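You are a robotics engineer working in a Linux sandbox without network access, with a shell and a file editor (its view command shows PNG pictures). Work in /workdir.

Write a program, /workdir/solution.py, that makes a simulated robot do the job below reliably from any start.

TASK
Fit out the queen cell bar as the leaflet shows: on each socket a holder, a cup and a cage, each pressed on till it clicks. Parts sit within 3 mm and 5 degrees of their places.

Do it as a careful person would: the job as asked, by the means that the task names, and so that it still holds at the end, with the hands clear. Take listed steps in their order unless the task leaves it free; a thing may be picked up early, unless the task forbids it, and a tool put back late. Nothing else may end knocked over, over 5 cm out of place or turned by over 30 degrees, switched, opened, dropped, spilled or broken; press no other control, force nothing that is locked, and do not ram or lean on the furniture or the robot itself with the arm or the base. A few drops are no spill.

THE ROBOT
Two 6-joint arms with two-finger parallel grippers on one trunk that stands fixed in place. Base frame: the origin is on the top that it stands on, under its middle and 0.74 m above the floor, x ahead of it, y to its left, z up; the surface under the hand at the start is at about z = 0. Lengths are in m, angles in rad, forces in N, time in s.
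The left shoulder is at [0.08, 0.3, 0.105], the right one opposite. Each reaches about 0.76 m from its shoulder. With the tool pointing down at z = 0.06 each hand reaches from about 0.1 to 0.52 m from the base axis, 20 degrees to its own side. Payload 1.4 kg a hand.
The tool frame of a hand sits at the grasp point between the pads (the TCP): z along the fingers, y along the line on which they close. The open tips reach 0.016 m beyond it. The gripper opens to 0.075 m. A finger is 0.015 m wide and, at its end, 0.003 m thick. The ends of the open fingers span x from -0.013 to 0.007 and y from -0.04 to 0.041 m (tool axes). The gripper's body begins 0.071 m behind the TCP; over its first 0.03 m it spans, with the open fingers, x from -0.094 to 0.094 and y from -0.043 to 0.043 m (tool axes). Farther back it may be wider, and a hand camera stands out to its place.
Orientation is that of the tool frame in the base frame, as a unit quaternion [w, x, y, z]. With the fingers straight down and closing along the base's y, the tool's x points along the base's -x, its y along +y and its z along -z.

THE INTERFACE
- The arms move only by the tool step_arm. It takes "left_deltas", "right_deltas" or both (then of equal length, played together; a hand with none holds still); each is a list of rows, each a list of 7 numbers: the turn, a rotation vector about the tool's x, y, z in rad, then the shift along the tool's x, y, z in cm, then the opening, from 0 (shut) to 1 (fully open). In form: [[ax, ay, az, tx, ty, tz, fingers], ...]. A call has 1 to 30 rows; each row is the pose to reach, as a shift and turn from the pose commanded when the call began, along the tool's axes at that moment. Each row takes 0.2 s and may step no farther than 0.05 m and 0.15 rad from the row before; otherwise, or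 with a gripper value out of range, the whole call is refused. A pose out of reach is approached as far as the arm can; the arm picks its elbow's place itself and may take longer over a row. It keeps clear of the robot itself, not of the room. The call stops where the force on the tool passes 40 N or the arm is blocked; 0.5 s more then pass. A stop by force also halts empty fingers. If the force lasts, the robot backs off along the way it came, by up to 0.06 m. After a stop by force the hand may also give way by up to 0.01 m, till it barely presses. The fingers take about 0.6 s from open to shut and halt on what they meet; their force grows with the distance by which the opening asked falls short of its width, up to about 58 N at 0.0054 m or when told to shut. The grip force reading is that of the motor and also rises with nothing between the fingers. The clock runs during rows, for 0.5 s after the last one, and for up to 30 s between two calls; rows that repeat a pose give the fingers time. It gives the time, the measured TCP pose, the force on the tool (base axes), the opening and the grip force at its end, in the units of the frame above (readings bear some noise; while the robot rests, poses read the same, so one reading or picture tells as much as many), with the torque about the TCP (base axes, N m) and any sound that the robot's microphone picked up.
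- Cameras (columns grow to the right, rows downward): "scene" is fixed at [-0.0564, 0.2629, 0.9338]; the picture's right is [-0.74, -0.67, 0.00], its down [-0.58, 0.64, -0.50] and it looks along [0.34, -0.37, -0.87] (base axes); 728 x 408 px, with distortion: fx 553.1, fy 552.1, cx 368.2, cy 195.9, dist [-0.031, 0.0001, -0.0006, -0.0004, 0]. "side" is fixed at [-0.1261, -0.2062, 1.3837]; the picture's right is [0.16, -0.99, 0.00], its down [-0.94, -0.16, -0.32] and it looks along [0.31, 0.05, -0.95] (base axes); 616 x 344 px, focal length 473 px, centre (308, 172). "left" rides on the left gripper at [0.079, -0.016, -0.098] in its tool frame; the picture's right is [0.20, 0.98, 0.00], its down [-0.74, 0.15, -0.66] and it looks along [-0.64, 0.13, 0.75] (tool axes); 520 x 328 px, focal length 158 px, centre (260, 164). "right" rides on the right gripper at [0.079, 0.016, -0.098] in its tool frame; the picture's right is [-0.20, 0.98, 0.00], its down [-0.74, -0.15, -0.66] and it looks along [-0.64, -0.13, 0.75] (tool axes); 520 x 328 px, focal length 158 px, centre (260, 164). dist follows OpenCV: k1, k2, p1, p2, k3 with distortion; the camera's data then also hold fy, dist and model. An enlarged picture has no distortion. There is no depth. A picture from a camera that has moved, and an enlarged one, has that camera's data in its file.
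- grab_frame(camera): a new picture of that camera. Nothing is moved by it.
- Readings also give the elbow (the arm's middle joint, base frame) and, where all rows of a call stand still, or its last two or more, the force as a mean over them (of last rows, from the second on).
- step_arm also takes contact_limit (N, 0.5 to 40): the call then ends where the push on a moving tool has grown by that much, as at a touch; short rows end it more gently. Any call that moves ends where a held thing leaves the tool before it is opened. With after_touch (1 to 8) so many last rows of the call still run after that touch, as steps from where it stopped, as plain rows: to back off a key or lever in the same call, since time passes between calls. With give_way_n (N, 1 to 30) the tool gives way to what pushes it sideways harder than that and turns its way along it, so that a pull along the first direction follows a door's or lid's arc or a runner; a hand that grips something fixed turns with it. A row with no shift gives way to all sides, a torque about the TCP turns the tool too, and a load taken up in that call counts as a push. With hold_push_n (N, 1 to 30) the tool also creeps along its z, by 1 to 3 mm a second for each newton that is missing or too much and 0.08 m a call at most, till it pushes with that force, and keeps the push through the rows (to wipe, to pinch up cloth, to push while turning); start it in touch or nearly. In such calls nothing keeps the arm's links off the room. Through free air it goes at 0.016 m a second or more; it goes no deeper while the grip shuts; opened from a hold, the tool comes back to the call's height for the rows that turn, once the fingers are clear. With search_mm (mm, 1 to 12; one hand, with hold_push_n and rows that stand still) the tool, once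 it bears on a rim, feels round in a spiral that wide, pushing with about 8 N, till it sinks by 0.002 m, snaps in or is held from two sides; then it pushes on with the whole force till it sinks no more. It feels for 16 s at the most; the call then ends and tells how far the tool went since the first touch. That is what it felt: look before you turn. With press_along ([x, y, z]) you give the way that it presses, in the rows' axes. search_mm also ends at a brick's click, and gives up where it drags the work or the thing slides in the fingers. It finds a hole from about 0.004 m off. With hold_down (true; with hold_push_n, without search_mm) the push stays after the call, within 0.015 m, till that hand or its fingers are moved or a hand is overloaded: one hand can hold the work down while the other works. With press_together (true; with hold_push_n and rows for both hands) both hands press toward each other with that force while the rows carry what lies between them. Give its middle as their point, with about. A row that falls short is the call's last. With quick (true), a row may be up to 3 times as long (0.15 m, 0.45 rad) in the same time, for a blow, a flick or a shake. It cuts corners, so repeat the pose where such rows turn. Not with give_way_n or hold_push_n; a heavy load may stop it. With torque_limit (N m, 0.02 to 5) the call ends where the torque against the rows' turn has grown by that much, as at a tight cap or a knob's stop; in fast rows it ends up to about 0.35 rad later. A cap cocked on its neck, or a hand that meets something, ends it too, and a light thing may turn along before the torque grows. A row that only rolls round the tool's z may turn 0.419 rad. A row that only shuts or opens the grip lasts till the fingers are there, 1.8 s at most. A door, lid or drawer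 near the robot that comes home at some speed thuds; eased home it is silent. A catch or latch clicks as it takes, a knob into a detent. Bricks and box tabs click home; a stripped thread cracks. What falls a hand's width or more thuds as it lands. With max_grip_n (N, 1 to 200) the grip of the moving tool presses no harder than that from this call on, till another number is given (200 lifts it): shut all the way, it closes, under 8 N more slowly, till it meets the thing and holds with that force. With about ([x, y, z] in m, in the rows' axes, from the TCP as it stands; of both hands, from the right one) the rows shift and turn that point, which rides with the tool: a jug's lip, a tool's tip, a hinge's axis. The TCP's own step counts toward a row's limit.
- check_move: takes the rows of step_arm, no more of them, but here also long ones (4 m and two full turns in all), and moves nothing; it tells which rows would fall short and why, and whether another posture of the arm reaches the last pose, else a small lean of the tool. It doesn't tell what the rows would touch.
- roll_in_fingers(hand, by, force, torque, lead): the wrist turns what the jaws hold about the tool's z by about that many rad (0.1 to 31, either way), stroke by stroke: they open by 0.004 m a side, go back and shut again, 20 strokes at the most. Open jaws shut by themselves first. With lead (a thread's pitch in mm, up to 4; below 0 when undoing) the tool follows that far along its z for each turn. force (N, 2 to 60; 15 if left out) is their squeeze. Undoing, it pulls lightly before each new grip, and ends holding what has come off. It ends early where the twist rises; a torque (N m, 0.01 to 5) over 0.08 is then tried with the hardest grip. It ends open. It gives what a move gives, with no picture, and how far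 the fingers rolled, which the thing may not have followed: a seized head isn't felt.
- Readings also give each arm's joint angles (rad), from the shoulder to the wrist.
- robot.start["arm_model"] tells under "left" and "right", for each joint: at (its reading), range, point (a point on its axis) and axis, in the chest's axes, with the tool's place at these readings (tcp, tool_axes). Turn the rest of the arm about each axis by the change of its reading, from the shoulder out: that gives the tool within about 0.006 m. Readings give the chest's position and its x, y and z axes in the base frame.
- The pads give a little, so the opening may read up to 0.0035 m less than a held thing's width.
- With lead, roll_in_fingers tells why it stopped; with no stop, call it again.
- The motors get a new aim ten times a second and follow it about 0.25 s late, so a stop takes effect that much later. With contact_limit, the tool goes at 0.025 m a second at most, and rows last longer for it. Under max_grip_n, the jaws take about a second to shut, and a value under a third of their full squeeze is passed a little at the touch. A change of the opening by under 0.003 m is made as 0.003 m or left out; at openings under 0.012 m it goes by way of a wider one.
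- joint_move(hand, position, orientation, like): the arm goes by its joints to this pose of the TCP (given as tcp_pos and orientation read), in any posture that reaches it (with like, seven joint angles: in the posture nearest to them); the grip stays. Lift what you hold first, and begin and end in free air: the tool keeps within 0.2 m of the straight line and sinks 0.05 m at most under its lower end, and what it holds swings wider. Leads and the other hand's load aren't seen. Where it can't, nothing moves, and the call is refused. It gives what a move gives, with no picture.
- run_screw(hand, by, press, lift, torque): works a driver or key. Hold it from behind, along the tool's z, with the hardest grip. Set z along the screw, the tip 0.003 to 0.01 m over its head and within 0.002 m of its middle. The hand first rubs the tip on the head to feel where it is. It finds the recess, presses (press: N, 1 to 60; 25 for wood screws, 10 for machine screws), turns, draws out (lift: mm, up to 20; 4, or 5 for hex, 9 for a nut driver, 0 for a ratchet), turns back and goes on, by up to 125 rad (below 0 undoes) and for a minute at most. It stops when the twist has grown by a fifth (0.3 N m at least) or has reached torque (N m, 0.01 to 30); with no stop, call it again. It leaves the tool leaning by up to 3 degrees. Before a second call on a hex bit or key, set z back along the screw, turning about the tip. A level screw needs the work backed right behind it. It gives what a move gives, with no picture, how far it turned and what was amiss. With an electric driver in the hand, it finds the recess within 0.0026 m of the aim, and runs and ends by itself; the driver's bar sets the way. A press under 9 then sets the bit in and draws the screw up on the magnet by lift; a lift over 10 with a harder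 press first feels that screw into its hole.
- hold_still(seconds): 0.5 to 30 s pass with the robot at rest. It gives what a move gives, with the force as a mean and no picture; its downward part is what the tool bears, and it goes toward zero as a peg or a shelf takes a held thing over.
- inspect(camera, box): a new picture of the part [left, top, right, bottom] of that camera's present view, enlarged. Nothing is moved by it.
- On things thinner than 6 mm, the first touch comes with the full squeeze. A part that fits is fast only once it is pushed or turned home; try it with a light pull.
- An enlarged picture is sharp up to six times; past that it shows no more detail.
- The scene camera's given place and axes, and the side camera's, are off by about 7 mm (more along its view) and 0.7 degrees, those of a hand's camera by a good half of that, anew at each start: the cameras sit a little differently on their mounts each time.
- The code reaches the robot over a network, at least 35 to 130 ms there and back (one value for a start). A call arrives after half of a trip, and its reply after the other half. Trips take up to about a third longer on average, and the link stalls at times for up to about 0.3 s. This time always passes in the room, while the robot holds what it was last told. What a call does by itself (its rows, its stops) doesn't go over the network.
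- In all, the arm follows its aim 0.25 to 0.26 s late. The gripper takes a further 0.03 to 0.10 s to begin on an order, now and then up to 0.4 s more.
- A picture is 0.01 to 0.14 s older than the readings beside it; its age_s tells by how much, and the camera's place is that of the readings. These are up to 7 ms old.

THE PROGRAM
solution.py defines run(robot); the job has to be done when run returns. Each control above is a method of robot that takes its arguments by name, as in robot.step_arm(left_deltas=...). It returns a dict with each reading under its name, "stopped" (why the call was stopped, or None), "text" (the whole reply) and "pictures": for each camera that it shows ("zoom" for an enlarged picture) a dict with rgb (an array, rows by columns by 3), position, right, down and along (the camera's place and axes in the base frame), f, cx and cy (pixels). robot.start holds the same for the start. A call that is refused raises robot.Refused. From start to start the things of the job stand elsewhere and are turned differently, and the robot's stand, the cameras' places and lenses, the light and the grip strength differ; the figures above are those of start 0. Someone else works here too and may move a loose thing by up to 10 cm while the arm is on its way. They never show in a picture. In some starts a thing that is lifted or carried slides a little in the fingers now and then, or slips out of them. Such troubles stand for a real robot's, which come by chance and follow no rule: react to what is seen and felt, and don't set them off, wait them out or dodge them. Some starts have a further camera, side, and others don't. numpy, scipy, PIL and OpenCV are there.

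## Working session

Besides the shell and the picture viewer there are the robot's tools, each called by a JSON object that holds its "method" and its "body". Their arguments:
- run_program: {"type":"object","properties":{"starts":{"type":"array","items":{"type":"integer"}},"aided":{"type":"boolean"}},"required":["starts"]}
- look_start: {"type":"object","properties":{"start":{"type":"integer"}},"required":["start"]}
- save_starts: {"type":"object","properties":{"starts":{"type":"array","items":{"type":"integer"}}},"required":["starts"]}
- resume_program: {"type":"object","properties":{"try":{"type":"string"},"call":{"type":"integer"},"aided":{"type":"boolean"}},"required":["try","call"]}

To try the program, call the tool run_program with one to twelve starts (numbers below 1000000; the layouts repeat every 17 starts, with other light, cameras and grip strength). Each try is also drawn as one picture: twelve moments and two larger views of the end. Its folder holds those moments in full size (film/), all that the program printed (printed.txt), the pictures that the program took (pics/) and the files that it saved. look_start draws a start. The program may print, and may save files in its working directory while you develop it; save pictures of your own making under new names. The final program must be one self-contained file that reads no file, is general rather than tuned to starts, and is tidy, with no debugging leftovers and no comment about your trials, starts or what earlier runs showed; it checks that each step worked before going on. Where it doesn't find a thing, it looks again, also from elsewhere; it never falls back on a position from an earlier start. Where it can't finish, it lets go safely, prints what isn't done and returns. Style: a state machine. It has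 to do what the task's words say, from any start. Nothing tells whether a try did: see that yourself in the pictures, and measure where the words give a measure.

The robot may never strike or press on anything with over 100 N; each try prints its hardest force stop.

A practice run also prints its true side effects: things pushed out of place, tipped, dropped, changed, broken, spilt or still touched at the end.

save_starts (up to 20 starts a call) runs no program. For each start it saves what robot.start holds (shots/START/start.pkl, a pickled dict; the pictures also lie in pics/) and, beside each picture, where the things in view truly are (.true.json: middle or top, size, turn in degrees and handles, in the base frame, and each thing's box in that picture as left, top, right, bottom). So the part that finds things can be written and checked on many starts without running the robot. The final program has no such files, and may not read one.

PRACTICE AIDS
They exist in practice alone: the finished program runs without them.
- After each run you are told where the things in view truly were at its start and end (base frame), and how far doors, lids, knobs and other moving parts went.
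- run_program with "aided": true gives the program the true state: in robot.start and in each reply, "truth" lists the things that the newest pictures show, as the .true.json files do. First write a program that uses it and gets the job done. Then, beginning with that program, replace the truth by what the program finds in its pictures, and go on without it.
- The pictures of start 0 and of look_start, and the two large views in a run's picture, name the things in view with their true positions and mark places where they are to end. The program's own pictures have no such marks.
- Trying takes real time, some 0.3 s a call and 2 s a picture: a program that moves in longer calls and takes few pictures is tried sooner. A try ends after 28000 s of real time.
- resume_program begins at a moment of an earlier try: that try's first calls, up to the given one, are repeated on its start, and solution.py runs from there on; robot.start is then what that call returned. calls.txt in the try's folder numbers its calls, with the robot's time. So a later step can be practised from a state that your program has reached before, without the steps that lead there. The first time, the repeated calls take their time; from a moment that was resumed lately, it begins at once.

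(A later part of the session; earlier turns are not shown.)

```bash
cd /workdir; cat src/c_calib.py src/d_arm.py
```

```text
# ---------------------------------------------------------------- calibration

def white_of(pictures):
    """Channel gains that make the grey gripper body, low in these whole pictures, neutral."""
    patches = []
    for pixels in pictures:
        h, w = pixels.shape[:2]
        patches.append(pixels[int(0.8 * h):int(0.95 * h), int(0.42 * w):int(0.58 * w)].reshape(-1, 3))
    patch = np.concatenate(patches).astype(float)
    grey = patch[patch.mean(1) < np.percentile(patch.mean(1), 85)].mean(0)
    return (grey / grey.mean()).astype(np.float32)


def find_mount(chain, views):
    """Correct the camera's place on the hand from the fingers, seen at several openings."""
    for reach in (0.014, 0.002, 0.0):
        for view in views:
            view.update()
        shifts, infos = [], []
        for view in views:
            shape, start = Fingers(view.gap), view.tcp
            if reach:
                start = best_match(view, shape, [(start, view.tool)], reach)[1]
            fit = Fit([view], shape, start, view.tool, belief(0.005, 1e-5))
            shifts.append(view.tool.T @ (fit.centre - view.tcp))
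            infos.append(view.tool.T @ fit.info[:3, :3] @ view.tool * (fit.support ** 4 + 1e-6))
        chain.mount_shift -= np.linalg.solve(sum(infos), sum(i @ s for i, s in zip(infos, shifts)))
    for view in views:
        view.update()
    return min(Fit([v], Fingers(v.gap), v.tcp, v.tool, belief(0.0002, 1e-5)).support for v in views)


class Plan:
    """A map of the table top seen from above."""

    CELL, CORNER, SHAPE = 0.002, np.array([-0.06, -0.8]), (400, 800)

    @classmethod
    def points(cls, z):
        grid = np.moveaxis(np.indices(cls.SHAPE), 0, -1) * cls.CELL + cls.CORNER
        return np.concatenate([grid, np.full(cls.SHAPE + (1,), z)], -1)

    @classmethod
    def cell(cls, points):
        index = np.rint((points[..., :2] - cls.CORNER) / cls.CELL).astype(int)
        return np.clip(index[..., 0], 0, cls.SHAPE[0] - 1), np.clip(index[..., 1], 0, cls.SHAPE[1] - 1)

    @classmethod
    def place(cls, cell, z):
        return np.r_[np.array(cell) * cls.CELL + cls.CORNER, z]

    @classmethod
    def draw(cls, image, centre, half, radius, value):
        """Fill the cells within radius of the line from centre - half to centre + half."""
        ends = [tuple(int(i) for i in np.rint((end[:2] - cls.CORNER) / cls.CELL)[::-1])
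                for end in (centre - half, centre + half)]
        cv2.line(image, *ends, value, int(2 * radius / cls.CELL + 0.5))

    @classmethod
    def disc(cls, radius):
        n = int(radius / cls.CELL + 0.5)
        return cv2.getStructuringElement(cv2.MORPH_ELLIPSE, (2 * n + 1, 2 * n + 1))


def open_pixels(view):
    """1 where the gripper leaves the picture free."""
    if "open" not in view.layers:
        uv = np.moveaxis(np.mgrid[0:view.size[1]:10, 0:view.size[0]:10][::-1], 0, -1)
        covered = view.hidden_by_hand(view.place + view.rays(uv).reshape(-1, 3), 0.003).reshape(uv.shape[:2])
        covered |= (uv[..., 1] - view.centre[1]) / view.f > 0.62
        free = cv2.erode(1 - covered.astype(np.float32), np.ones((2, 2)))
        view.layers["open"] = cv2.resize(free, tuple(view.size))
    return view.layers["open"]


def from_above(view, names, z):
    """Layers of a view laid on the plane at height z, and how well the view shows each cell."""
    points = Plan.points(z)
    uv, depth = view.project(points)
    uv = np.clip(uv, -10, 5000)
    sight = points - view.place
    steepness = -sight[..., 2] / np.linalg.norm(sight, axis=-1)
    quality = view.sample(open_pixels(view), uv) * (depth > 0.02) * ramp(steepness, 0.35, 0.9) ** 2
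    return [view.sample(view.layer(name), uv) for name in names], quality.astype(np.float32)


def landmarks_in(view):
    """Parts and the bar's pale patches as single blobs: (name, pixel)."""
    found, free = [], open_pixels(view)
    ground = cv2.blur(np.maximum(view.layer("table"), view.layer("wood")), (3, 3))
    for name, sizes in (("holder", (0.018, 0.040)), ("cup", (0.009, 0.019)), ("cage", (0.033, 0.052))):
        mask = cv2.morphologyEx((view.layer(name) > 0.4).astype(np.uint8), cv2.MORPH_CLOSE, np.ones((5, 5)))
        mask = cv2.morphologyEx(mask, cv2.MORPH_OPEN, np.ones((3, 3)))
        for contour in cv2.findContours(mask, cv2.RETR_EXTERNAL, cv2.CHAIN_APPROX_NONE)[0]:
            hull = cv2.convexHull(contour)
            moments = cv2.moments(hull)
            if moments["m00"] < 20:
                continue
            uv = np.array([moments["m10"], moments["m01"]]) / moments["m00"]
            ray = view.rays(uv)
            depth = view.project(view.on_plane(uv, 0.01))[1]
            size = 2 * np.sqrt(moments["m00"] / np.pi / np.linalg.norm(ray)) * depth / view.f
            outline = uv + (contour[:, 0] - uv) * 1.5
            if (unit(ray)[2] > -0.5 or not sizes[0] < size < sizes[1] or not view.inside(contour[:, 0], 4).all()
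                    or view.sample(free, contour[:, 0]).min() < 0.5 or view.sample(ground, outline).mean() < 0.45):
                continue
            on_table = view.sample(view.layer("table"), outline).mean()
            if on_table > (0.3 if name == "cage" else 0.5):
                found.append((name, uv))
            elif name == "holder" and on_table < 0.25 and cv2.contourArea(contour) > 0.8 * moments["m00"]:
                found.append(("patch", uv))
    view.layers.clear()
    return found


class Adjustment:
    """Joint estimate of both arms' errors and of the landmarks that their cameras saw."""

    def __init__(self, chains):
        self.chains = chains
        self.marks = []      # dicts: name, place, height and its spread
        self.sightings = []  # (view, mark, offset from the mark, place in the camera's frame, spreads)

    def add_mark(self, name, place, spread):
        self.marks.append({"name": name, "place": np.array(place), "height": place[2], "spread": spread})
        return len(self.marks) - 1

    def add_sighting(self, view, mark, point, across, depth, offset=np.zeros(3)):
        self.sightings.append((view, mark, offset, (point - view.place) @ view.axes, across, depth))

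    def solve(self, rounds=4):
        n = len(Chain.SPREAD)
        size = n * len(self.chains) + 3 * len(self.marks)
        first = n * len(self.chains)
        views = {id(s[0]): s[0] for s in self.sightings}
        for _ in range(rounds):
            H, g = np.zeros((size, size)), np.zeros(size)
            for k, chain in enumerate(self.chains):
                block = slice(k * n, (k + 1) * n)
                H[block, block] += np.diag(Chain.SPREAD ** -2)
                g[block] -= chain.errors * Chain.SPREAD ** -2
            for k, mark in enumerate(self.marks):
                i = first + 3 * k
                H[i:i + 3, i:i + 3] += np.diag([1.0, 1.0, mark["spread"] ** -2])
                g[i + 2] += (mark["height"] - mark["place"][2]) * mark["spread"] ** -2
            loads = {key: view.chain.gravity_load(view.q) for key, view in views.items()}
            self.misses = []
            for view, k, offset, local, across, depth in self.sightings:
                seen = view.place + view.axes @ local
                distance = np.linalg.norm(local)
                whiten = (frame_of(unit(seen - view.place)) / (np.array([across, across, depth]) * distance)).T
                by_joint = view.chain.jacobian(view.q, seen)[:3]
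                by_mount = -skew(seen - view.tcp - view.tool @ TIP) @ view.tool
                J = whiten @ np.hstack([by_joint, np.eye(3), by_mount, by_joint * loads[id(view)], -np.eye(3)])
                miss = whiten @ (self.marks[k]["place"] + offset - seen)
                weight = 1 / (1 + miss @ miss / 6)
                start = self.chains.index(view.chain) * n
                index = np.r_[start:start + n, first + 3 * k:first + 3 * k + 3]
                H[np.ix_(index, index)] += weight * J.T @ J
                g[index] += weight * J.T @ miss
                self.misses.append(miss)
            step = np.linalg.solve(H, g)
            for k, chain in enumerate(self.chains):
                chain.errors += step[k * n:(k + 1) * n]
            for k, mark in enumerate(self.marks):
                mark["place"] += step[first + 3 * k:first + 3 * k + 3]
            for view in views.values():
                view.update()


def rough_calibration(chains, views):
    """Match blobs from view to view, and let each new view improve the arms' errors."""
    heights = {"holder": 0.008, "cup": 0.006, "cage": 0.012, "patch": Bar.TOP}
    blobs = [landmarks_in(view) for view in views]
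    for gate, across in ((0.014, 0.012), (0.008, 0.006)):
        adjustment = Adjustment(chains)
        for view, found in zip(views, blobs):
            view.update()
            points = [(name, view.on_plane(uv, heights[name])) for name, uv in found]
            gaps = [[(mark["place"] - point, k) for k, mark in enumerate(adjustment.marks) if mark["name"] == name]
                    for name, point in points]
            shifts = [np.zeros(3)] + [d for row in gaps for d, _ in row if np.linalg.norm(d) < 3.5 * gate]

            def agreement(shift):
                near = [min(np.linalg.norm(d - shift) for d, _ in row) for row in gaps if row]
                return np.exp(-(np.array(near) / gate) ** 2).sum() - (np.linalg.norm(shift) / (4 * gate)) ** 2

            shift = max(shifts, key=agreement)
            for (name, point), row in zip(points, gaps):
                distance, k = min([(np.linalg.norm(d - shift), k) for d, k in row], default=(1.0, None))
                if distance > 1.3 * gate:
                    k = adjustment.add_mark(name, (point + shift) * [1, 1, 0] + UP * heights[name],
                                            0.004 if name == "cage" else 0.001)
                adjustment.add_sighting(view, k, point, across, 1.0)
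            adjustment.solve(3)
    for view in views:
        view.update()


# ---------------------------------------------------------------- one arm

class Interrupted(Exception):
    """A move that the robot refused or cut short."""


class Arm:
    """Moves one arm in closed loop on its joint readings, and takes its camera's pictures."""

    FRICTION = np.array([0.006, 0.012, 0.016, 0.012, 0.012, 0.012])   # rad that a moving joint trails
    STIFFNESS = np.array([80.0, 80.0, 80.0, 10.0, 10.0, 10.0])        # N m per rad
    FULL_GAP = 0.075

    def __init__(self, robot, side):
        start = robot.start
        self.robot, self.side = robot, side
        self.lens = start["pictures"][side]
        self.chain = Chain(start["arm_model"][side], np.array(start["chest position"]), self.lens)
        self.white = white_of([self.lens["rgb"]])
        self.trail = {1: self.FRICTION.copy(), -1: self.FRICTION.copy()}
        self.lag, self.clicks, self.gap = np.zeros(6), 0, start[side + "_finger_gap"]
        self.q = np.array(start[side + "_joint angles"])[Chain.JOINTS]
        self.aim = self.q.copy()
        self.home = self.posture(0, 0.22, 0.16)

    def posture(self, inward, radius, height, tilt=0.0, lean=0.0, roll=0.0):
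        """Joint angles with the tool over the table, inward degrees from straight ahead."""
        sign = self.chain.sign
        turn = spun(sign * np.radians(inward), 2)
        R = turn @ spun(-tilt, 1) @ spun(sign * lean, 0) @ spun(sign * roll, 2) @ TOOL_DOWN
        return self.chain.solve(self.chain.base + turn @ [radius, 0, height], R)

    def call(self, control, **arguments):
        try:
            reply = getattr(self.robot, control)(**arguments)
        except self.robot.Refused as refusal:
            trace("REFUSED", control, refusal)  # DEV
            raise Interrupted(str(refusal)) from None
        heard = "".join(line for line in reply["text"].splitlines() if line.startswith("heard"))
        self.clicks += "snap" in heard or "click" in heard
        dev_call(self, control, reply, heard)  # DEV
        if self.side + "_joint angles" in reply:
            q = np.array(reply[self.side + "_joint angles"])[Chain.JOINTS]
            self.lag = np.where(np.abs(q - self.q) > 0.003, np.sign(q - self.q), self.lag)
            self.q, self.gap = q, reply[self.side + "_finger_gap"]
            self.force = reply[self.side + "_force"]  # DEV
        if reply.get("stopped"):
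            raise Interrupted(reply["stopped"])
        return reply

    def pose(self):
        return self.chain.pose(self.q, self.lag)

    def locate(self, point):
        """Where a point of the tool frame is in the room."""
        p, R = self.pose()
        return p + R @ point

    def command(self, aim, rest=True):
        self.aim = np.clip(aim, self.chain.low, self.chain.high)
        p, R, _, _ = self.chain.frames(self.aim)
        self.call("joint_move", hand=self.side, position=p.tolist(), like=np.insert(self.aim, 2, 0).tolist(),
                  orientation=np.roll(Rotation.from_matrix(R).as_quat(), 1).tolist())
        if rest:
            self.call("hold_still", seconds=0.5)

    def lead(self, way):
        """How far each aim must be ahead of a joint that is to move this way."""
        return (way > 0) * self.trail[1] - (way < 0) * self.trail[-1]

    def shift(self, change):
        way = np.sign(change)
        self.command(np.where(way != 0, self.q + change + self.lead(way), self.q + 0.6 * (self.aim - self.q)))
        for sign in (1, -1):
            behind = sign * (self.aim - self.q)
            learn = (way == sign) & (np.abs(behind - self.FRICTION) < 0.012)
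            self.trail[sign] += 0.5 * learn * (behind - self.trail[sign])

    def go(self, *postures):
        """Go through these postures, straight by the joints from each to the next."""
        stops = [self.q]
        for posture in postures:
            span = np.abs(posture - stops[-1]).max()
            if span > 0.003:
                stops += list(np.linspace(stops[-1], posture, int(span / 0.7) + 2)[1:])
        for stop in stops[1:-1]:
            self.command(stop, rest=False)
        if len(stops) > 1:
            self.shift(np.where(np.abs(stops[-1] - self.q) > 0.003, stops[-1] - self.q, 0.0))

    def place(self, point, target, R, sideways=0.002, upward=0.002, turn=0.025, rounds=3):
        """Bring a point of the tool frame to target, within these tolerances.

        A joint that moves ends a little off, so only those move that are worth it.
        """
        weight = 1 / np.array([sideways, sideways, upward, turn, turn, turn])
        for _ in range(rounds):
            p, now = self.pose()
            miss = weight * np.r_[target - p - now @ point, rotvec(R @ now.T)]
            if max(np.hypot(*miss[:2]), np.abs(miss[2:]).max()) < 1:
                return
            goal = self.chain.readings_for(target - R @ point, R)
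            if np.abs(goal - self.q).max() > 0.06 and self.chain.slack(goal) > 0:
                self.go(goal)
                continue
            J = weight[:, None] * self.chain.jacobian(self.q, p + now @ point)
            options = []
            for moving in np.ndindex((2,) * 6):
                A = J * moving
                change = np.linalg.solve(A.T @ A + 20 * np.eye(6), A.T @ miss) * moving
                change = np.clip(self.q + np.clip(change, -0.1, 0.1), self.chain.low, self.chain.high) - self.q
                options.append((((J @ change - miss) ** 2).sum() + ((0.002 * A) ** 2).sum(), change * moving))
            change = min(options, key=lambda option: option[0])[1]
            if not change.any():
                return
            self.shift(change)

    def rise(self, height):
        """Go straight up, the first part of the way more exactly."""
        p, R = self.pose()
        for lift in np.arange(height, 0, -0.018)[::-1]:
            self.place(np.zeros(3), p + UP * lift, R, 0.003, 0.003, 0.05, rounds=1)

    def downward(self, point):
        """The change of the joints that lowers a point by a metre, and the lead that it needs."""
        change = np.linalg.solve(self.chain.jacobian(self.q, self.locate(point)), np.r_[-UP, 0, 0, 0])
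        return change, self.lead(np.sign(change) * (np.abs(change) > 0.3))

    def touch(self, point, most):
        """Lower a point of the tool till it is held up; False if it gets farther than most."""
        start, (change, lead) = self.q, self.downward(point)
        heights = [self.locate(point)[2]]
        for depth in np.arange(0.003, most + 0.009, 0.003):
            self.command(start + lead + change * depth)
            heights.append(self.locate(point)[2])
            if len(heights) > 3 and heights[-3] - heights[-1] < 0.002:
                trace("  touch", (np.array(heights) - heights[0]) * 1e3, self.force)  # DEV
                self.command(self.q + lead)
                return True
            if heights[0] - heights[-1] > most:
                break
        trace("  NO touch", (np.array(heights) - heights[0]) * 1e3)  # DEV
        return False

    def push(self, point, line, R, force):
        """Press down on the vertical through line with a point of the tool, the tool's axes kept at R."""
        here = self.locate(point)
        goal = self.chain.readings_for(np.r_[line[:2], here[2]] - R @ point, R)
        goal = goal if np.abs(goal - self.q).max() < 0.2 else self.q
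        torque = self.chain.jacobian(self.q, here)[:3].T @ (-UP * force)
        self.command(goal + self.downward(point)[1] * [0, 1, 1, 0, 0, 0] + torque / self.STIFFNESS)

    def fingers(self, gap, squeeze=None):
        options = {"max_grip_n": squeeze} if squeeze else {}
        self.call("step_arm", **{self.side + "_deltas": [[0] * 6 + [min(gap / self.FULL_GAP, 1.0)]] * 3}, **options)

    def picture(self, left, top, width):
        box = [left, top, left + width, top + int(width * 164 / 260 + 0.5)]
        return self.call("inspect", camera=self.side, box=box)["pictures"]["zoom"]

    def view_of(self, picture):
        self.q = self.chain.readings_of(picture, self.q)
        return View(picture, self.white, self.chain, self.q, self.lag, self.gap)

    def wide_view(self):
        """The whole field of view at twice the resolution."""
        tiles = [[self.picture(x, y, 260) for x in (0, 260)] for y in (0, 164)]
        rgb = np.vstack([np.hstack([tile["rgb"] for tile in row]) for row in tiles])
        return self.view_of({**tiles[0][0], "rgb": rgb})

    def close_view(self, points, margin):
        """An enlarged view of these points with margin (m) around them."""
        p, R = self.pose()
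        place, axes = self.chain.mount()
        local = (np.atleast_2d(points) - p - R @ place) @ R @ axes
        depth = np.maximum(local[:, 2:], 0.03)
        uv = local[:, :2] / depth * self.lens["f"] + [self.lens["cx"], self.lens["cy"]]
        pad = margin * self.lens["f"] / depth
        low, high = (uv - pad).min(0), (uv + pad).max(0)
        width = int(np.clip(max((high - low) * [1, 260 / 164]), 87, 520))
        size = np.array([width, int(width * 164 / 260 + 0.5)])
        corner = np.clip(np.rint((low + high - size) / 2), 0, [520, 328] - size).astype(int)
        return self.view_of(self.picture(int(corner[0]), int(corner[1]), width))
```

```bash
cd /workdir; cat src/e_finding.py src/f_room.py
```

```text
# ---------------------------------------------------------------- finding the bar and the parts

class Part:
    """A part in the room or in a tool's frame; evidence tells how surely its axis points to its top."""

    def __init__(self, kind, centre, axis, evidence=0.0):
        self.kind, self.centre, self.axis, self.evidence = kind, centre, axis, evidence

    @property
    def ends(self):
        """Its foot and its top."""
        return self.centre + np.outer([-0.5, 0.5], self.axis) * self.kind.length

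    def in_tool(self, p, R):
        return Part(self.kind, R.T @ (self.centre - p), R.T @ self.axis, self.evidence)

    def in_room(self, p, R):
        return Part(self.kind, p + R @ self.centre, R @ self.axis, self.evidence)


class Mosaic:
    """What a set of views shows of the table, laid on the plan."""

    def __init__(self, views):
        self.views, self.qualities = views, []
        self.free = np.zeros(Plan.SHAPE, np.float32)
        colours, pale, weights = 0.0, 0.0, np.full((2,) + Plan.SHAPE, 1e-3, np.float32)
        for view in views:
            layers, quality = from_above(view, [kind.name for kind in KINDS], 0.008)
            colours, weights[0] = colours + quality * np.array(layers), weights[0] + quality
            self.qualities.append((255 * quality).astype(np.uint8))
            layers, quality = from_above(view, ["holder"], Bar.TOP)
            pale, weights[1] = pale + quality * layers[0], weights[1] + quality
            layers, quality = from_above(view, ["table"], 0.0)
            self.free = np.maximum(self.free, layers[0] * (quality > 0.02))
            view.layers.clear()
        self.bulky = cv2.morphologyEx((self.free < 0.5).astype(np.uint8), cv2.MORPH_OPEN, Plan.disc(0.05)) > 0
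        self.colours, self.pale = dict(zip(KINDS, colours / weights[0])), pale / weights[1]

    def views_of(self, point, count):
        """The views that show a point best."""
        merits = [quality[Plan.cell(point)] / np.linalg.norm(view.place - point)
                  for view, quality in zip(self.views, self.qualities)]
        return [self.views[k].around(point) for k in np.argsort(merits)[::-1][:count] if merits[k] > 0]

    def bar(self):
        """The bar's fit, from its row of pale patches with table on either side; or None."""
        best = (0.0, None, None)
        for angle in np.radians(np.arange(-180, 0, 3)):
            along, across = stencil(angle, 0.19)
            gaps = np.abs(along % Bar.PITCH - Bar.PITCH / 2) < Bar.PITCH / 2 - Bar.PLATE
            patches = gaps & (along < Bar.HALF_LENGTH) & (across < Bar.HALF_WIDTH)
            dark = ~patches & (along < 0.19) & (across < 0.024)
            score = mean_under(self.pale, patches / patches.sum() - 1.5 * dark / dark.sum())
            cell = np.unravel_index(score.argmax(), Plan.SHAPE)
            if score[cell] > best[0]:
                best = (score[cell], Plan.place(cell, Bar.TOP), spun(angle, 2))
        if best[0] < 0.15:
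            return None
        views = sorted(self.views, key=lambda view: np.linalg.norm(view.place - best[1]))[:5]
        fit = Fit(views, Bar(), best[1], best[2], belief([0.006, 0.006, 0.003], [0.003, 0.003, 0.05]), reach=0.004)
        for view in views:
            view.layers.clear()
        return fit if fit.support > 0.3 else None

    def candidates(self, kind):
        """Places of the right colour and size for a kind of part, with the way that it may lie."""
        colour, found = self.colours[kind], []
        shapes = [(0.0, 0.0)] + [(a, kind.length / 2) for a in np.radians(np.arange(0, 180, 10)) if kind is CAGE]
        scores = []
        for angle, half in shapes:
            along, across = stencil(angle, half + kind.radius + 0.012)
            beyond = np.maximum(along - half, across - kind.radius) if half else np.hypot(along, across) - kind.radius
            inner, ring = beyond < -0.001, (beyond > 0.004) & (beyond < 0.011)
            scores.append(mean_under(colour, inner / inner.sum() - 1.5 * ring / ring.sum())
                          + 0.2 * mean_under(self.free, ring / ring.sum()))
        which, score = np.argmax(scores, 0), np.max(scores, 0) * ~self.bulky
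        while score.max() > 0.3 and len(found) < 12:
            cell = np.unravel_index(score.argmax(), Plan.SHAPE)
            angle, half = shapes[which[cell]]
            found.append((Plan.place(cell, 0.0), angle if half else None))
            Plan.draw(score, found[-1][0], heading(angle) * half, kind.radius + 0.004, 0)
        return found

    def parts(self, kind, bar, blockers=()):
        """The parts of a kind that are not on the bar, the surest first."""
        parts = []
        for place, angle in self.candidates(kind):
            views = self.views_of(place + UP * kind.radius, 3)
            on_bar = np.all(np.abs((place - bar.centre) @ bar.axes)[:2] < [Bar.HALF_LENGTH, Bar.HALF_WIDTH])
            part = None if on_bar or not views else recognise(views, kind, place, 0.006, angle, blockers)
            if part and all(np.linalg.norm(part.centre - other.centre) > 1.5 * kind.radius for other in parts):
                parts.append(part)
        return parts


def stencil(angle, radius):
    """Distances along and across a line through the middle of a square of plan cells."""
    n = int(radius / Plan.CELL + 0.5)
    x, y = np.mgrid[-n:n + 1, -n:n + 1] * Plan.CELL
    return np.abs(x * np.cos(angle) + y * np.sin(angle)), np.abs(y * np.cos(angle) - x * np.sin(angle))


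def mean_under(image, weights):
    return cv2.filter2D(image, -1, weights.astype(np.float32), borderType=cv2.BORDER_CONSTANT)


def recognise(views, kind, place, reach, angle=None, blockers=()):
    """The part that rests near place, standing or lying; None if there is none."""
    ground = place * [1, 1, 0] + UP * max(0.0, place[2] - kind.length / 2)
    full = np.arange(0, (2 if kind is HOLDER else 1) * np.pi, np.pi / 12)
    angles = full if angle is None else angle + np.array([0.0, -0.15, 0.15])
    attitudes = [[(ground + UP * kind.length / 2, frame_of(sign * UP))] for sign in (1, -1)[:1 + (kind is HOLDER)]]
    attitudes.append([(ground + UP * kind.radius, frame_of(heading(a))) for a in angles])
    best, fits = 0.0, []
    for poses in attitudes:
        trials = []
        for view in views:
            trials.append(match_at_rest(view, kind, poses, reach, blockers))
            if trials[-1][0] > 1.3:
                poses = [(poses[0][0], trials[-1][1].axes)]
        merit = sum(merit for merit, _ in trials) * (0.92 if poses[0][1][2, 2] < -0.5 else 1.0)
        if merit > best:
            best, fits = merit, [fit for merit, fit in trials if merit > 1.05 and fit.support > 0.6]
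    fits = [fit for fit in fits if colour_share(fit.views[0], kind, fit.centre, fit.axis) > 0.3]
    if not fits:
        return None
    axis = fits[0].axis
    evidence = 1.0 if kind is HOLDER else sum(top_evidence(fit) * np.sign(fit.axis @ axis) for fit in fits)
    return Part(kind, np.median([fit.centre for fit in fits], 0), axis if evidence >= 0 else -axis, abs(evidence))


def match_at_rest(view, kind, poses, reach, blockers):
    """(merit, fit) of the best of these resting poses; a lying cage may also slope."""
    height = poses[0][0][2]
    score, centre, axes = best_match(view, kind, poses, [reach, reach, 0.004], blockers)
    if kind is CAGE and abs(axes[2, 2]) < 0.5:
        poses = [(centre + UP * abs(slope) * 0.03, axes @ rot([turn, slope, 0]))
                 for turn in (0, -0.08, 0.08) for slope in (0, -0.1, 0.1, -0.22, 0.22)]
        score, centre, axes = best_match(view, kind, poses, 0.004, blockers)
    if score < 0.2:
        return 0.0, None
    slope = 0.06 if kind is CAGE else 0.03
    fit = Fit([view], kind, centre, axes, belief([0.01, 0.01, 0.003], [slope, slope, 0.2]), blockers,
              expected=np.r_[centre[:2], height])
    return score + fit.support, fit


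def colour_share(view, kind, centre, axis):
    """How much of a part's middle has the part's colour in a view."""
    spread = np.mgrid[-2:3, -2:3].reshape(2, -1).T / 2
    sideways = unit(np.cross(axis, centre - view.place))
    points = centre + spread @ [0.35 * kind.length * axis, 0.7 * kind.radius * sideways]
    points = points[~view.hidden_by_hand(points)]
    return view.sample(view.layer(kind.name), view.project(points)[0]).mean() if len(points) else 0.0


def end_face(view, kind, centre, axis):
    """Which end faces the camera (1: the top), how large it shows, and how hollow it looks."""
    end = np.sign((view.place - centre) @ axis)
    middle = centre + axis * end * kind.length / 2
    ring = heading(np.arange(0, 2 * np.pi, np.pi / 12)) @ frame_of(axis).T
    radii = np.r_[np.array([0.25, 0.5, 0.75]) * kind.bore, (kind.bore + kind.radius) / 2 - 0.0001]
    points = (middle + radii[:, None, None] * ring).reshape(-1, 3)
    uv, depth = view.project(points)
    shown = (view.inside(uv) & ~view.hidden_by_hand(points)).reshape(4, -1)
    if shown[:3].mean() < 0.5:
        return end, 0.0, 0.0
    light = np.log(view.sample(view.layer("rgb")[..., 0].copy(), uv) + 1).reshape(4, -1)
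    size = kind.bore * view.f / depth.mean() * abs(unit(view.place - middle) @ axis)
    return end, size, float(np.ptp(np.percentile(light[:3][shown[:3]], [8, 92])))


def top_evidence(fit):
    """Positive if the fit's axis points to the part's top: a cup's open end, a cage's closed one."""
    end, size, hollow = end_face(fit.views[0], fit.shape, fit.centre, fit.axis)
    return end * ramp(size, 1.5, 8.0) * np.clip(hollow / 0.13 - 1, -1, 1) * (1 if fit.shape is CUP else -1)


def fine_calibration(chains, mosaic, bar, parts):
    """Improve the arms' errors, and the places of the bar and the parts, on their edges in every view."""
    adjustment = Adjustment(chains)
    for part in parts:
        rest = part.kind.lowest(part.axis)
        mark = adjustment.add_mark(part.kind.name, np.r_[part.centre[:2], rest], 0.004 if part.kind is CAGE else 0.001)
        for view in mosaic.views_of(part.centre, 8):
            score, centre, axes = best_match(view, part.kind, [(part.centre, frame_of(part.axis))], [0.014, 0.014, 0.004])
            fit = Fit([view], part.kind, centre, axes, belief(0.006, 0.06))
            if score > 0.35 and fit.support > 0.8:
                adjustment.add_sighting(view, mark, fit.centre, 0.003, 0.03 if part.kind is CAGE else 1.0)
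    sockets = bar.centre + np.outer(Bar.SOCKETS, bar.axes[:, 0])
    marks = [adjustment.add_mark("socket", np.r_[place[:2], Bar.TOP], 0.0005) for place in sockets]
    for view in mosaic.views:
        shown = view.inside(view.project(sockets)[0], 20) & ~view.hidden_by_hand(sockets)
        shown &= unit(sockets - view.place)[:, 2] < -0.55
        if shown.sum() > 1:
            score, centre, axes = best_match(view, Bar(), [(bar.centre, bar.axes)], [0.014, 0.014, 0.008])
            fit = Fit([view], Bar(), centre, axes, belief(0.006, 0.02), reach=0.003)
            for k in np.flatnonzero(shown & (score > 0.3) & (fit.support > 0.6)):
                adjustment.add_sighting(view, marks[k], fit.centre + fit.axes[:, 0] * Bar.SOCKETS[k], 0.003, 0.02)
        view.layers.clear()
    adjustment.solve(5)
    for view in mosaic.views:
        view.update()
    for part, mark in zip(parts, adjustment.marks):
        part.centre = mark["place"]
    return adjustment


# ---------------------------------------------------------------- the room

def hand_spheres(chain, gap, held=None):
    """The gripper, and the part that it holds, as rows of (x, y, z, radius) in the tool frame."""
    rows = []
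    for z in (0.0145, 0.006, -0.004, -0.015, -0.028, -0.045):
        r = finger_thickness(z) / 2
        rows += [(x, side * (gap / 2 + r), z, r)
                 for x in np.linspace(0.007 - r, finger_back(z) + 1.4 * r, 3) for side in (-1, 1)]
    rows += [(x, y, -0.071, 0.010) for x in (0.0, -0.03, -0.06, -0.09) for y in (-0.036, 0.0, 0.036)]
    rows += [(x, y, -0.092, 0.018) for x in (-0.008, -0.08) for y in (-0.026, 0.026)]
    rows += [(-0.044, 0.0, z, 0.036) for z in (-0.105, -0.135, -0.165)]
    camera = np.array([0.087, np.sign(chain.given_mount[0][1]) * 0.017, -0.107])
    rows += [(*camera, 0.025), (0.05, camera[1] / 2, -0.115, 0.022), (0.015, 0.0, -0.115, 0.022)]
    if held:
        ends = np.linspace(-1, 1, 4) * (held.kind.length / 2 - 0.7 * held.kind.radius)
        rows += [(*(held.centre + held.axis * end), held.kind.radius) for end in ends]
    return np.array(rows)


def cylinder(start, end, radius, overhang=0.0):
    return np.r_[(start + end) / 2, unit(end - start), np.linalg.norm(end - start) / 2 + overhang, radius]


def cylinder_distance(points, cylinders):
    """Signed distance from each point to the nearest of these cylinders."""
    if not len(cylinders):
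        return np.ones(points.shape[:-1])
    cylinders, flat = np.array(cylinders, np.float32), points.reshape(-1, 3).astype(np.float32)
    centres, axes = cylinders[:, :3], cylinders[:, 3:6]
    along = axes @ flat.T - (centres * axes).sum(1)[:, None]
    square = (flat ** 2).sum(1) - 2 * centres @ flat.T + (centres ** 2).sum(1)[:, None]
    radial = np.sqrt(np.maximum(square - along ** 2, 0)) - cylinders[:, 7:]
    return corner_distance(radial, np.abs(along) - cylinders[:, 6:7]).min(0).reshape(points.shape[:-1])


def corner_distance(a, b):
    """Signed distance to a body from the distances to two of its faces that meet at right angles."""
    return np.sqrt(np.maximum(a, 0) ** 2 + np.maximum(b, 0) ** 2) + np.minimum(np.maximum(a, b), 0)


class Room:
    """The bar with what is on it, the loose parts, and all else that the arms keep clear of."""

    LOW = 0.022        # height of the cradle and of other flat things
    LEAN = 1.9         # how steeply the leaflet rises behind its foot
    VOXEL = 0.01

    def __init__(self, arms):
        self.arms, self.loose = arms, []
        self.filled = np.zeros(len(Bar.SOCKETS), int)     # how many parts each socket bears

    def chart(self, free, bar):
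        """Take the bar's place, and the obstacles from the cells that were seen to be table."""
        self.bar_axes = spun(np.arctan2(bar.axes[1, 0], bar.axes[0, 0]), 2)
        self.sockets = np.r_[bar.centre[:2], Bar.TOP] + np.outer(Bar.SOCKETS, self.bar_axes[:, 0])
        cells = Plan.points(0.0)
        off_bar = np.abs((cells - bar.centre) @ self.bar_axes)[..., :2] - Bar.CRADLE
        blocked = ((free < 0.5) & (off_bar.max(-1) > 0.006)).astype(np.uint8)
        for part in self.loose:
            Plan.draw(blocked, part.centre, part.axis * part.kind.length / 2, part.kind.radius + 0.008, 0)
        blocked = cv2.morphologyEx(blocked, cv2.MORPH_OPEN, Plan.disc(0.007))
        low = (blocked > 0) | (off_bar.max(-1) < 0)
        self.low = (ndimage.distance_transform_edt(~low) - ndimage.distance_transform_edt(low)) * Plan.CELL

        # What is bulky is tall. Walls go on beside the robot; all else rises from its near edge.
        tall = cv2.morphologyEx(blocked, cv2.MORPH_OPEN, np.ones((33, 33))) > 0
        near = Plan.cell(np.array([0.26, 0.0]))[0]
        tall[:near] = tall[near]
        heights, height = np.zeros(Plan.SHAPE), tall[0] * 1.0
        for row in range(Plan.SHAPE[0]):
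            heights[row] = height = (height + self.LEAN * Plan.CELL) * tall[row]
        stride = int(self.VOXEL / Plan.CELL + 0.5)
        heights = ndimage.maximum_filter(heights, (1, 21))[::stride, ::stride]
        self.tall = ndimage.distance_transform_edt(heights[..., None] <= np.arange(55) * self.VOXEL) * self.VOXEL

    def part_on(self, socket, kind):
        return Part(kind, self.sockets[socket] + UP * (kind.seat - Bar.TOP), UP)

    def fitted(self):
        """All that stands on the bar."""
        return [self.part_on(k, kind) for k, count in enumerate(self.filled) for kind in KINDS[:count] or (STUD,)]

    def fixtures(self, arm, socket):
        """The robot's own body, and the stacks on all sockets but the given one."""
        cylinders = [cylinder(np.array([-0.012, 0.0, 0.0]), np.array([-0.012, 0.0, 0.8]), 0.04)]
        for other in self.arms:
            cylinders.append(cylinder(other.chain.base, other.chain.base + UP * 0.15, 0.043))
            if other is not arm:
                tcp, _, joints, _ = other.chain.true_frames(other.home)
                cylinders += [cylinder(joints[1], joints[2], 0.04, 0.03), cylinder(joints[2], joints[3], 0.045, 0.03),
                              cylinder(joints[3], tcp, 0.1, 0.02)]
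        for k, count in enumerate(self.filled):
            top = ((STUD,) + KINDS)[count]
            if k != socket:
                cylinders.append(cylinder(self.sockets[k], self.part_on(k, top).centre + UP * top.length / 2, 0.0115))
        return cylinders

    def distances(self, points, fixtures, ignore=None):
        """From points to the firm things, and to the loose and the low ones."""
        voxels = np.moveaxis(points - np.r_[Plan.CORNER, 0], -1, 0) / self.VOXEL
        firm = ndimage.map_coordinates(self.tall, voxels, order=1, mode="nearest") - 0.008
        parts = [np.r_[part.centre, part.axis, part.kind.length / 2, part.kind.radius]
                 for part in self.loose if part is not ignore]
        low = corner_distance(self.low[Plan.cell(points)], points[..., 2] - self.LOW)
        return np.minimum(firm, cylinder_distance(points, fixtures)), np.minimum(low, cylinder_distance(points, parts))

    def clearances(self, arm, postures, spheres, ignore=None, socket=None):
        """For each posture: the arm's distance to the table, to firm things and to loose ones."""
        fixtures, results = self.fixtures(arm, socket), [np.zeros((3, 0))]
        radii = np.r_[spheres[:, 3], 0.04, 0.04, 0.035, 0.035, 0.04]
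        for first in range(0, len(postures), 100):
            p, R, joints, _ = arm.chain.true_frames(postures[first:first + 100])
            hand = p[:, None] + spheres[:, :3] @ R.swapaxes(1, 2)
            links = np.array([[0, 0, 1], [0, 1, 0], [1 / 3, 2 / 3, 0], [2 / 3, 1 / 3, 0], [1, 0, 0]]) @ joints[:, 2:5]
            points = np.concatenate([hand, links], 1)
            firm, loose = self.distances(points, fixtures, ignore)
            upper, offsets = (joints[:, 2] - joints[:, 1])[:, None], hand - joints[:, 1:2]
            share = np.clip((offsets * upper).sum(-1, keepdims=True) / (upper ** 2).sum(-1, keepdims=True), 0, 1)
            own = np.linalg.norm(offsets - share * upper, axis=-1) - 0.035
            firm[:, :len(spheres)] = np.minimum(firm[:, :len(spheres)], own)
            results.append((np.array([points[..., 2], firm, loose]) - radii).min(-1))
        return np.hstack(results)

    def route(self, arm, goal, spheres):
        """Postures between which the arm goes straight by its joints to goal; None if there is no way."""
        ends = np.array([arm.q, goal])
        at_ends = self.clearances(arm, ends, spheres).min(0)
        weights = np.array([0.35, 0.35, 0.3, 0.2, 0.18, 0.09])     # m of travel for a rad

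        def length(a, b):
            return np.linalg.norm((a - b) * weights, axis=-1)

        def safe(a, b, margin):
            steps = np.linspace(0, 1, int(length(a, b).max() / 0.015) + 3)[:, None, None]
            postures = (a + (b - a) * steps).reshape(-1, 6)
            needed = np.minimum((at_ends[:, None] - 0.004 + 0.25 * length(postures, ends[:, None])).min(0), margin)
            return (self.clearances(arm, postures, spheres).min(0) > needed).reshape(len(steps), -1).all(0)

        if safe(ends[:1], ends[1:], 0.022)[0]:
            return [goal]
        for margin, spread in ((0.022, 0.2), (0.015, 0.35), (0.008, 0.5)):
            stops = []
            for end in ends:
                near = end + RANDOM.normal(0, spread, (250, 6)) * [0.7, 1, 1, 1, 0.7, 1] * RANDOM.uniform(0.4, 1.4, (250, 1))
                near = near[arm.chain.slack(near) > 0.03]
                room = self.clearances(arm, near, spheres).min(0)
                near = near[np.argsort(length(near, end) - 2.5 * np.minimum(room, 0.06))[:30]]
                stops.append(np.vstack([end, near[safe(end[None], near, margin)]]))
            a, b = np.repeat(stops[0], len(stops[1]), 0), np.tile(stops[1], (len(stops[0]), 1))
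            order = np.argsort(length(ends[0], a) + length(a, b) + length(b, goal))
            for batch in (order[:10], order[10:40], RANDOM.permutation(order[40:])[:80]):
                good = batch[safe(a[batch], b[batch], margin)] if len(batch) else []
                if len(good):
                    return [a[good[0]], b[good[0]], goal]
        return None
```

```bash
cd /workdir; cat src/g_planner.py
```

```text
# ---------------------------------------------------------------- choosing picks and puts

BEARINGS = np.arange(24) * np.pi / 12
TILTS = np.radians([0, 15, -15, 30, -28, 44, -38])
TURNING_TILT = TILTS[5]      # a part taken like this is stood up by tilting the tool the other way
HOVER = 0.045


class Stance:
    """A pose of one arm's tool that is approached from straight above."""

    def __init__(self, arm, p, R, gap, cost, socket=None):
        self.arm, self.p, self.R, self.gap, self.cost, self.socket = arm, p, R, gap, cost, socket

    @property
    def rise(self):
        return HOVER if self.socket is None else 0.03

    def hover(self):
        return self.arm.chain.readings_for(self.p + UP * self.rise, self.R)


def is_standing(axis):
    return np.abs(axis[..., 2]) > 0.8


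def grasp_point(kind, centre, axis, R, gap, offset=0.0):
    """Where the TCP goes to take a part with the tool's axes at R.

    A lying part is taken offset from its middle, toward the camera.
    """
    x, y = R[..., 0], R[..., 1]
    down = unit(y * y[..., 2:] - UP)
    slope = (down * x).sum(-1)
    pad = np.interp(slope, [-0.57, 0, 0.57], [-0.004, 0.0005, 0.006])
    corner = np.maximum((0.007 - pad) * slope, (-0.005 - pad) * slope)
    lying = np.minimum(kind.radius - kind.tips[1], kind.radius - 0.0005 - (gap / 2 + 0.002) * np.abs(y[..., 2]))
    depth = np.where(is_standing(axis), kind.length / 2 - kind.tips[0], lying) - corner
    along = axis * (np.sign((axis * x).sum(-1)) * offset * ~is_standing(axis))[..., None]
    return centre + along + down * depth[..., None] - x * pad[..., None] - R[..., 2] * 0.0165


def tilt_for(held, pitch):
    """The tool's tilt at which a held part leans by pitch from upright toward the camera."""
    return wrapped(pitch - np.arctan2(held.axis[0], -held.axis[2]))


class Planner:
    """Finds the cheapest next move for one kind of part, in the room as it is now.

    A part goes onto its socket from a standing start, so one that lies is first stood up on a
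    free spot; one that can't be stood up as it lies is first laid down another way.
    """

    STEP = 3.0       # what one more pick and put costs

    def __init__(self, room, kind, shunned):
        self.room, self.kind, self.shunned = room, kind, shunned
        self.gap = 2 * kind.radius + 0.012
        self.sockets = np.flatnonzero(room.filled == KINDS.index(kind))
        grid = np.mgrid[0.11:0.48:0.028, -0.62:0.62:0.028, 0.008:0.009].reshape(3, -1).T
        space = np.minimum(*room.distances(grid, room.fixtures(room.arms[0], None)))
        self.spots = grid[space > 0.022 + kind.length / 3] * [1, 1, 0]
        self.detour = 2.0 * np.linalg.norm(self.spots[:, None] - room.sockets[self.sockets], axis=-1).min(1)

    def rate(self, arm, p, R, gap, rise=HOVER, ignore=None, socket=None):
        """The cost of each of these poses, from what it comes near; infinite where it can't be taken."""
        postures = arm.chain.readings_for(np.array([p, p + UP * rise]), R)
        slack = arm.chain.slack(postures).min(0)
        cost, reached = np.full(len(p), np.inf), slack > 0.035
        spheres = hand_spheres(arm.chain, gap)
        table, firm, loose = self.room.clearances(arm, postures[0, reached], spheres, ignore, socket)
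        cost[reached] = (ramp(slack[reached], 0.2, 0.03) + 1.5 * ramp(firm, 0.02, 0) + ramp(loose, 0.007, 0)
                         + 8 * ramp(loose, 0, -0.006) + np.where((table > -0.001) & (firm > 0) & (loose > -0.008), 0, np.inf))
        for other, posture in self.shunned:
            if other is arm:
                cost[reached] += 3 * np.exp(-((postures[1, reached] - posture) ** 2).sum(1) / 0.2 ** 2)
        return cost

    def insertion(self, arm, held):
        """The best way to press a held part onto a socket."""
        tilt, best = tilt_for(held, 0.0), Stance(arm, None, None, None, np.inf)
        if not TILTS.min() - 0.1 < tilt < TILTS.max() or abs(held.axis[1]) > 0.1:
            return best
        R = tool_axes(BEARINGS, tilt)
        view = 0.6 * np.abs(heading(BEARINGS) @ self.room.bar_axes[:, 0])
        for socket in self.sockets:
            p = self.room.part_on(socket, self.kind).centre - R @ held.centre
            cost = self.rate(arm, p, R, self.gap, 0.03, socket=socket) + view + 12 * max(abs(tilt) - 0.07, 0)
            if cost.min() < best.cost:
                best = Stance(arm, p[cost.argmin()], R[cost.argmin()], self.gap, cost.min(), socket)
        return best

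    def usual_grip(self, axis, tilt):
        part, R = Part(self.kind, np.zeros(3), axis), tool_axes(0.0, tilt)
        return part.in_tool(grasp_point(self.kind, part.centre, axis, R, self.gap, self.kind.offsets[0]), R)

    def over_spots(self, arm, held, tilt, spots):
        """Poses, by spot and bearing, in which a held part rests on the table; and their costs."""
        R = tool_axes(BEARINGS, tilt)
        p = spots[:, None] + UP * self.kind.lowest(R[0] @ held.axis) - R @ held.centre
        spheres = hand_spheres(arm.chain, self.gap)
        short = max(0.0, (spheres[:, 3] - spheres[:, :3] @ R[0, 2]).max() - p[0, 0, 2])
        p[..., 2] += short
        cost = self.rate(arm, p.reshape(-1, 3), np.tile(R, (len(spots), 1, 1)), self.gap).reshape(p.shape[:2])
        return p, R, cost + (150 * short if short < 0.007 else np.inf)

    @cached_property
    def from_standing(self):
        """What it costs to fit a part that stands on each spot."""
        costs = []
        for arm in self.room.arms:
            grips = [self.usual_grip(UP, tilt) for tilt in TILTS]
            fits = np.array([self.insertion(arm, grip).cost for grip in grips])
            picks = {k: self.over_spots(arm, grips[k], TILTS[k], self.spots)[2].min(1) + abs(TILTS[k])
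                     for k in np.argsort(fits)[:1 if fits[0] < 2 else 3] if fits[k] < np.inf}
            if picks:
                costs.append(np.min([pick + fits[k] for k, pick in picks.items()], 0))
                if 0 not in picks:
                    costs.append(self.over_spots(arm, grips[0], 0.0, self.spots)[2].min(1) + self.STEP + costs[-1].min())
        return np.min(costs + [np.full(len(self.spots), np.inf)], 0) + self.detour

    @cached_property
    def from_lying(self):
        """The same for a part that lies on each spot with its top toward each bearing."""
        grip = self.usual_grip(heading(0.0), TURNING_TILT)
        return np.min([self.over_spots(arm, grip, TURNING_TILT, self.spots)[2] + TURNING_TILT
                       + self.standing_up(arm, grip).cost for arm in self.room.arms], 0) + self.detour[:, None]

    def best_spot(self, arm, held, tilt, ahead):
        """The best put on the table at this tilt, given the cost ahead by spot and bearing."""
        best = Stance(arm, None, None, self.gap, np.inf)
        order = np.argsort(ahead.min(1))
        for first in range(0, len(order), 30):
            spots = order[first:first + 30]
            if ahead[spots[0]].min() + self.STEP + 0.3 >= best.cost:
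                break
            p, R, cost = self.over_spots(arm, held, tilt, self.spots[spots])
            cost += ahead[spots] + self.STEP
            spot, bearing = np.unravel_index(cost.argmin(), cost.shape)
            if cost.min() < best.cost:
                best = Stance(arm, p[spot, bearing], R[bearing], self.gap, cost.min())
        return best

    def standing_tilt(self, held):
        """The tilt at which to stand a held part on the table, and how far from upright it is then."""
        tilt = np.clip(tilt_for(held, 0.0), self.kind.least_tilt, TURNING_TILT)
        return tilt, angle_between(tool_axes(0.0, tilt) @ held.axis, UP)

    def standing_up(self, arm, held):
        tilt, lean = self.standing_tilt(held)
        if lean > self.kind.most_lean:
            return Stance(arm, None, None, None, np.inf)
        return self.best_spot(arm, held, tilt, self.from_standing[:, None] + 3 * lean)

    def laying_down(self, arm, held):
        tilts = np.radians(np.arange(-38, 45, 2))
        slopes = np.abs((tool_axes(0.0, tilts) @ held.axis)[:, 2])
        k = np.argmin(slopes + 0.02 * np.abs(tilts))
        if slopes[k] > 0.45:
            return Stance(arm, None, None, None, np.inf)
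        axis = tool_axes(0.0, tilts[k]) @ held.axis
        turn = int(np.rint(np.arctan2(axis[1], axis[0]) / BEARINGS[1]))
        return self.best_spot(arm, held, tilts[k], np.roll(self.from_lying, -turn, 1))

    def put(self, arm, held, may_insert=True):
        """The best place for a held part; its cost includes all that is still to do with the part."""
        best = self.insertion(arm, held) if may_insert else Stance(arm, None, None, None, np.inf)
        for steps, way in enumerate((self.standing_up, self.laying_down), 1):
            if best.cost > steps * self.STEP and len(self.spots):
                best = min(best, way(arm, held), key=lambda stance: stance.cost)
        return best

    def grasps(self, arm, part):
        """The ways in which an arm can take a part, the cheapest for each way of holding it."""
        kind, toward = self.kind, np.arctan2(part.axis[1], part.axis[0])
        if is_standing(part.axis):
            families = [(BEARINGS, 2 * kind.radius, 0.0, 0.0, [0.0])]
        else:
            leans = np.radians([0, 10, -10, 18, -18])
            families = [([toward + turn], 2 * kind.radius, offset, 0.6 * (k > 0), leans)
                        for turn in (0, np.pi) for k, offset in enumerate(kind.offsets)]
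            if kind is CUP:
                families.append(([toward + np.pi / 2, toward - np.pi / 2], kind.length, 0.0, 1.5, [0.0]))
        stances = []
        for bearings, width, offset, extra, leans in families:
            bearing, lean, tilt = (a.ravel() for a in np.meshgrid(bearings, leans, TILTS))
            R = Rotation.from_rotvec(np.outer(lean, part.axis)).as_matrix() @ tool_axes(bearing, tilt)
            for gap, narrow in ((width + 0.012, 0.0), (width + 0.006, 0.7)):
                p = grasp_point(kind, part.centre, part.axis, R, gap, offset * np.where((tilt > 0.6) | (kind is CAGE), 1, 0))
                cost = self.rate(arm, p, R, gap, ignore=part) + np.maximum(tilt, -2 * tilt) + 4 * np.abs(lean)
                for k in np.arange(len(TILTS)) + len(TILTS) * cost.reshape(-1, len(TILTS)).argmin(0):
                    if cost[k] < np.inf:
                        stances.append(Stance(arm, p[k], R[k], gap, cost[k] + extra + narrow))
        return stances

    def least_ahead(self, held):
        """A lower bound on what put() costs."""
        tilt, lean = self.standing_tilt(held)
        if lean > self.kind.most_lean:
            return 2 * self.STEP + 1.2
        return min(12 * max(abs(tilt) + lean - 0.07, 0), self.STEP + 0.3 + 3 * lean)

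    def pick(self, active):
        """(part, stance) of the best pick, or None; the arm that is out already is preferred."""
        options = []
        for part in self.room.loose:
            for arm in self.room.arms if part.kind is self.kind else ():
                for stance in self.grasps(arm, part):
                    stance.cost += 0.5 * (arm is not active) + np.linalg.norm(stance.p - arm.pose()[0])
                    held = part.in_tool(stance.p, stance.R)
                    options.append((stance.cost + self.least_ahead(held), part, stance, held))
        best, least, known = None, np.inf, {}
        for bound, part, stance, held in sorted(options, key=lambda option: option[0]):
            if bound + 0.5 > least:
                break
            key = (stance.arm.side, *np.rint(held.axis * 8), np.rint(held.centre @ held.axis / 0.008))
            if key not in known:
                known[key] = self.put(stance.arm, held).cost
            if stance.cost + known[key] < least:
                best, least = (part, stance), stance.cost + known[key]
        return best
```

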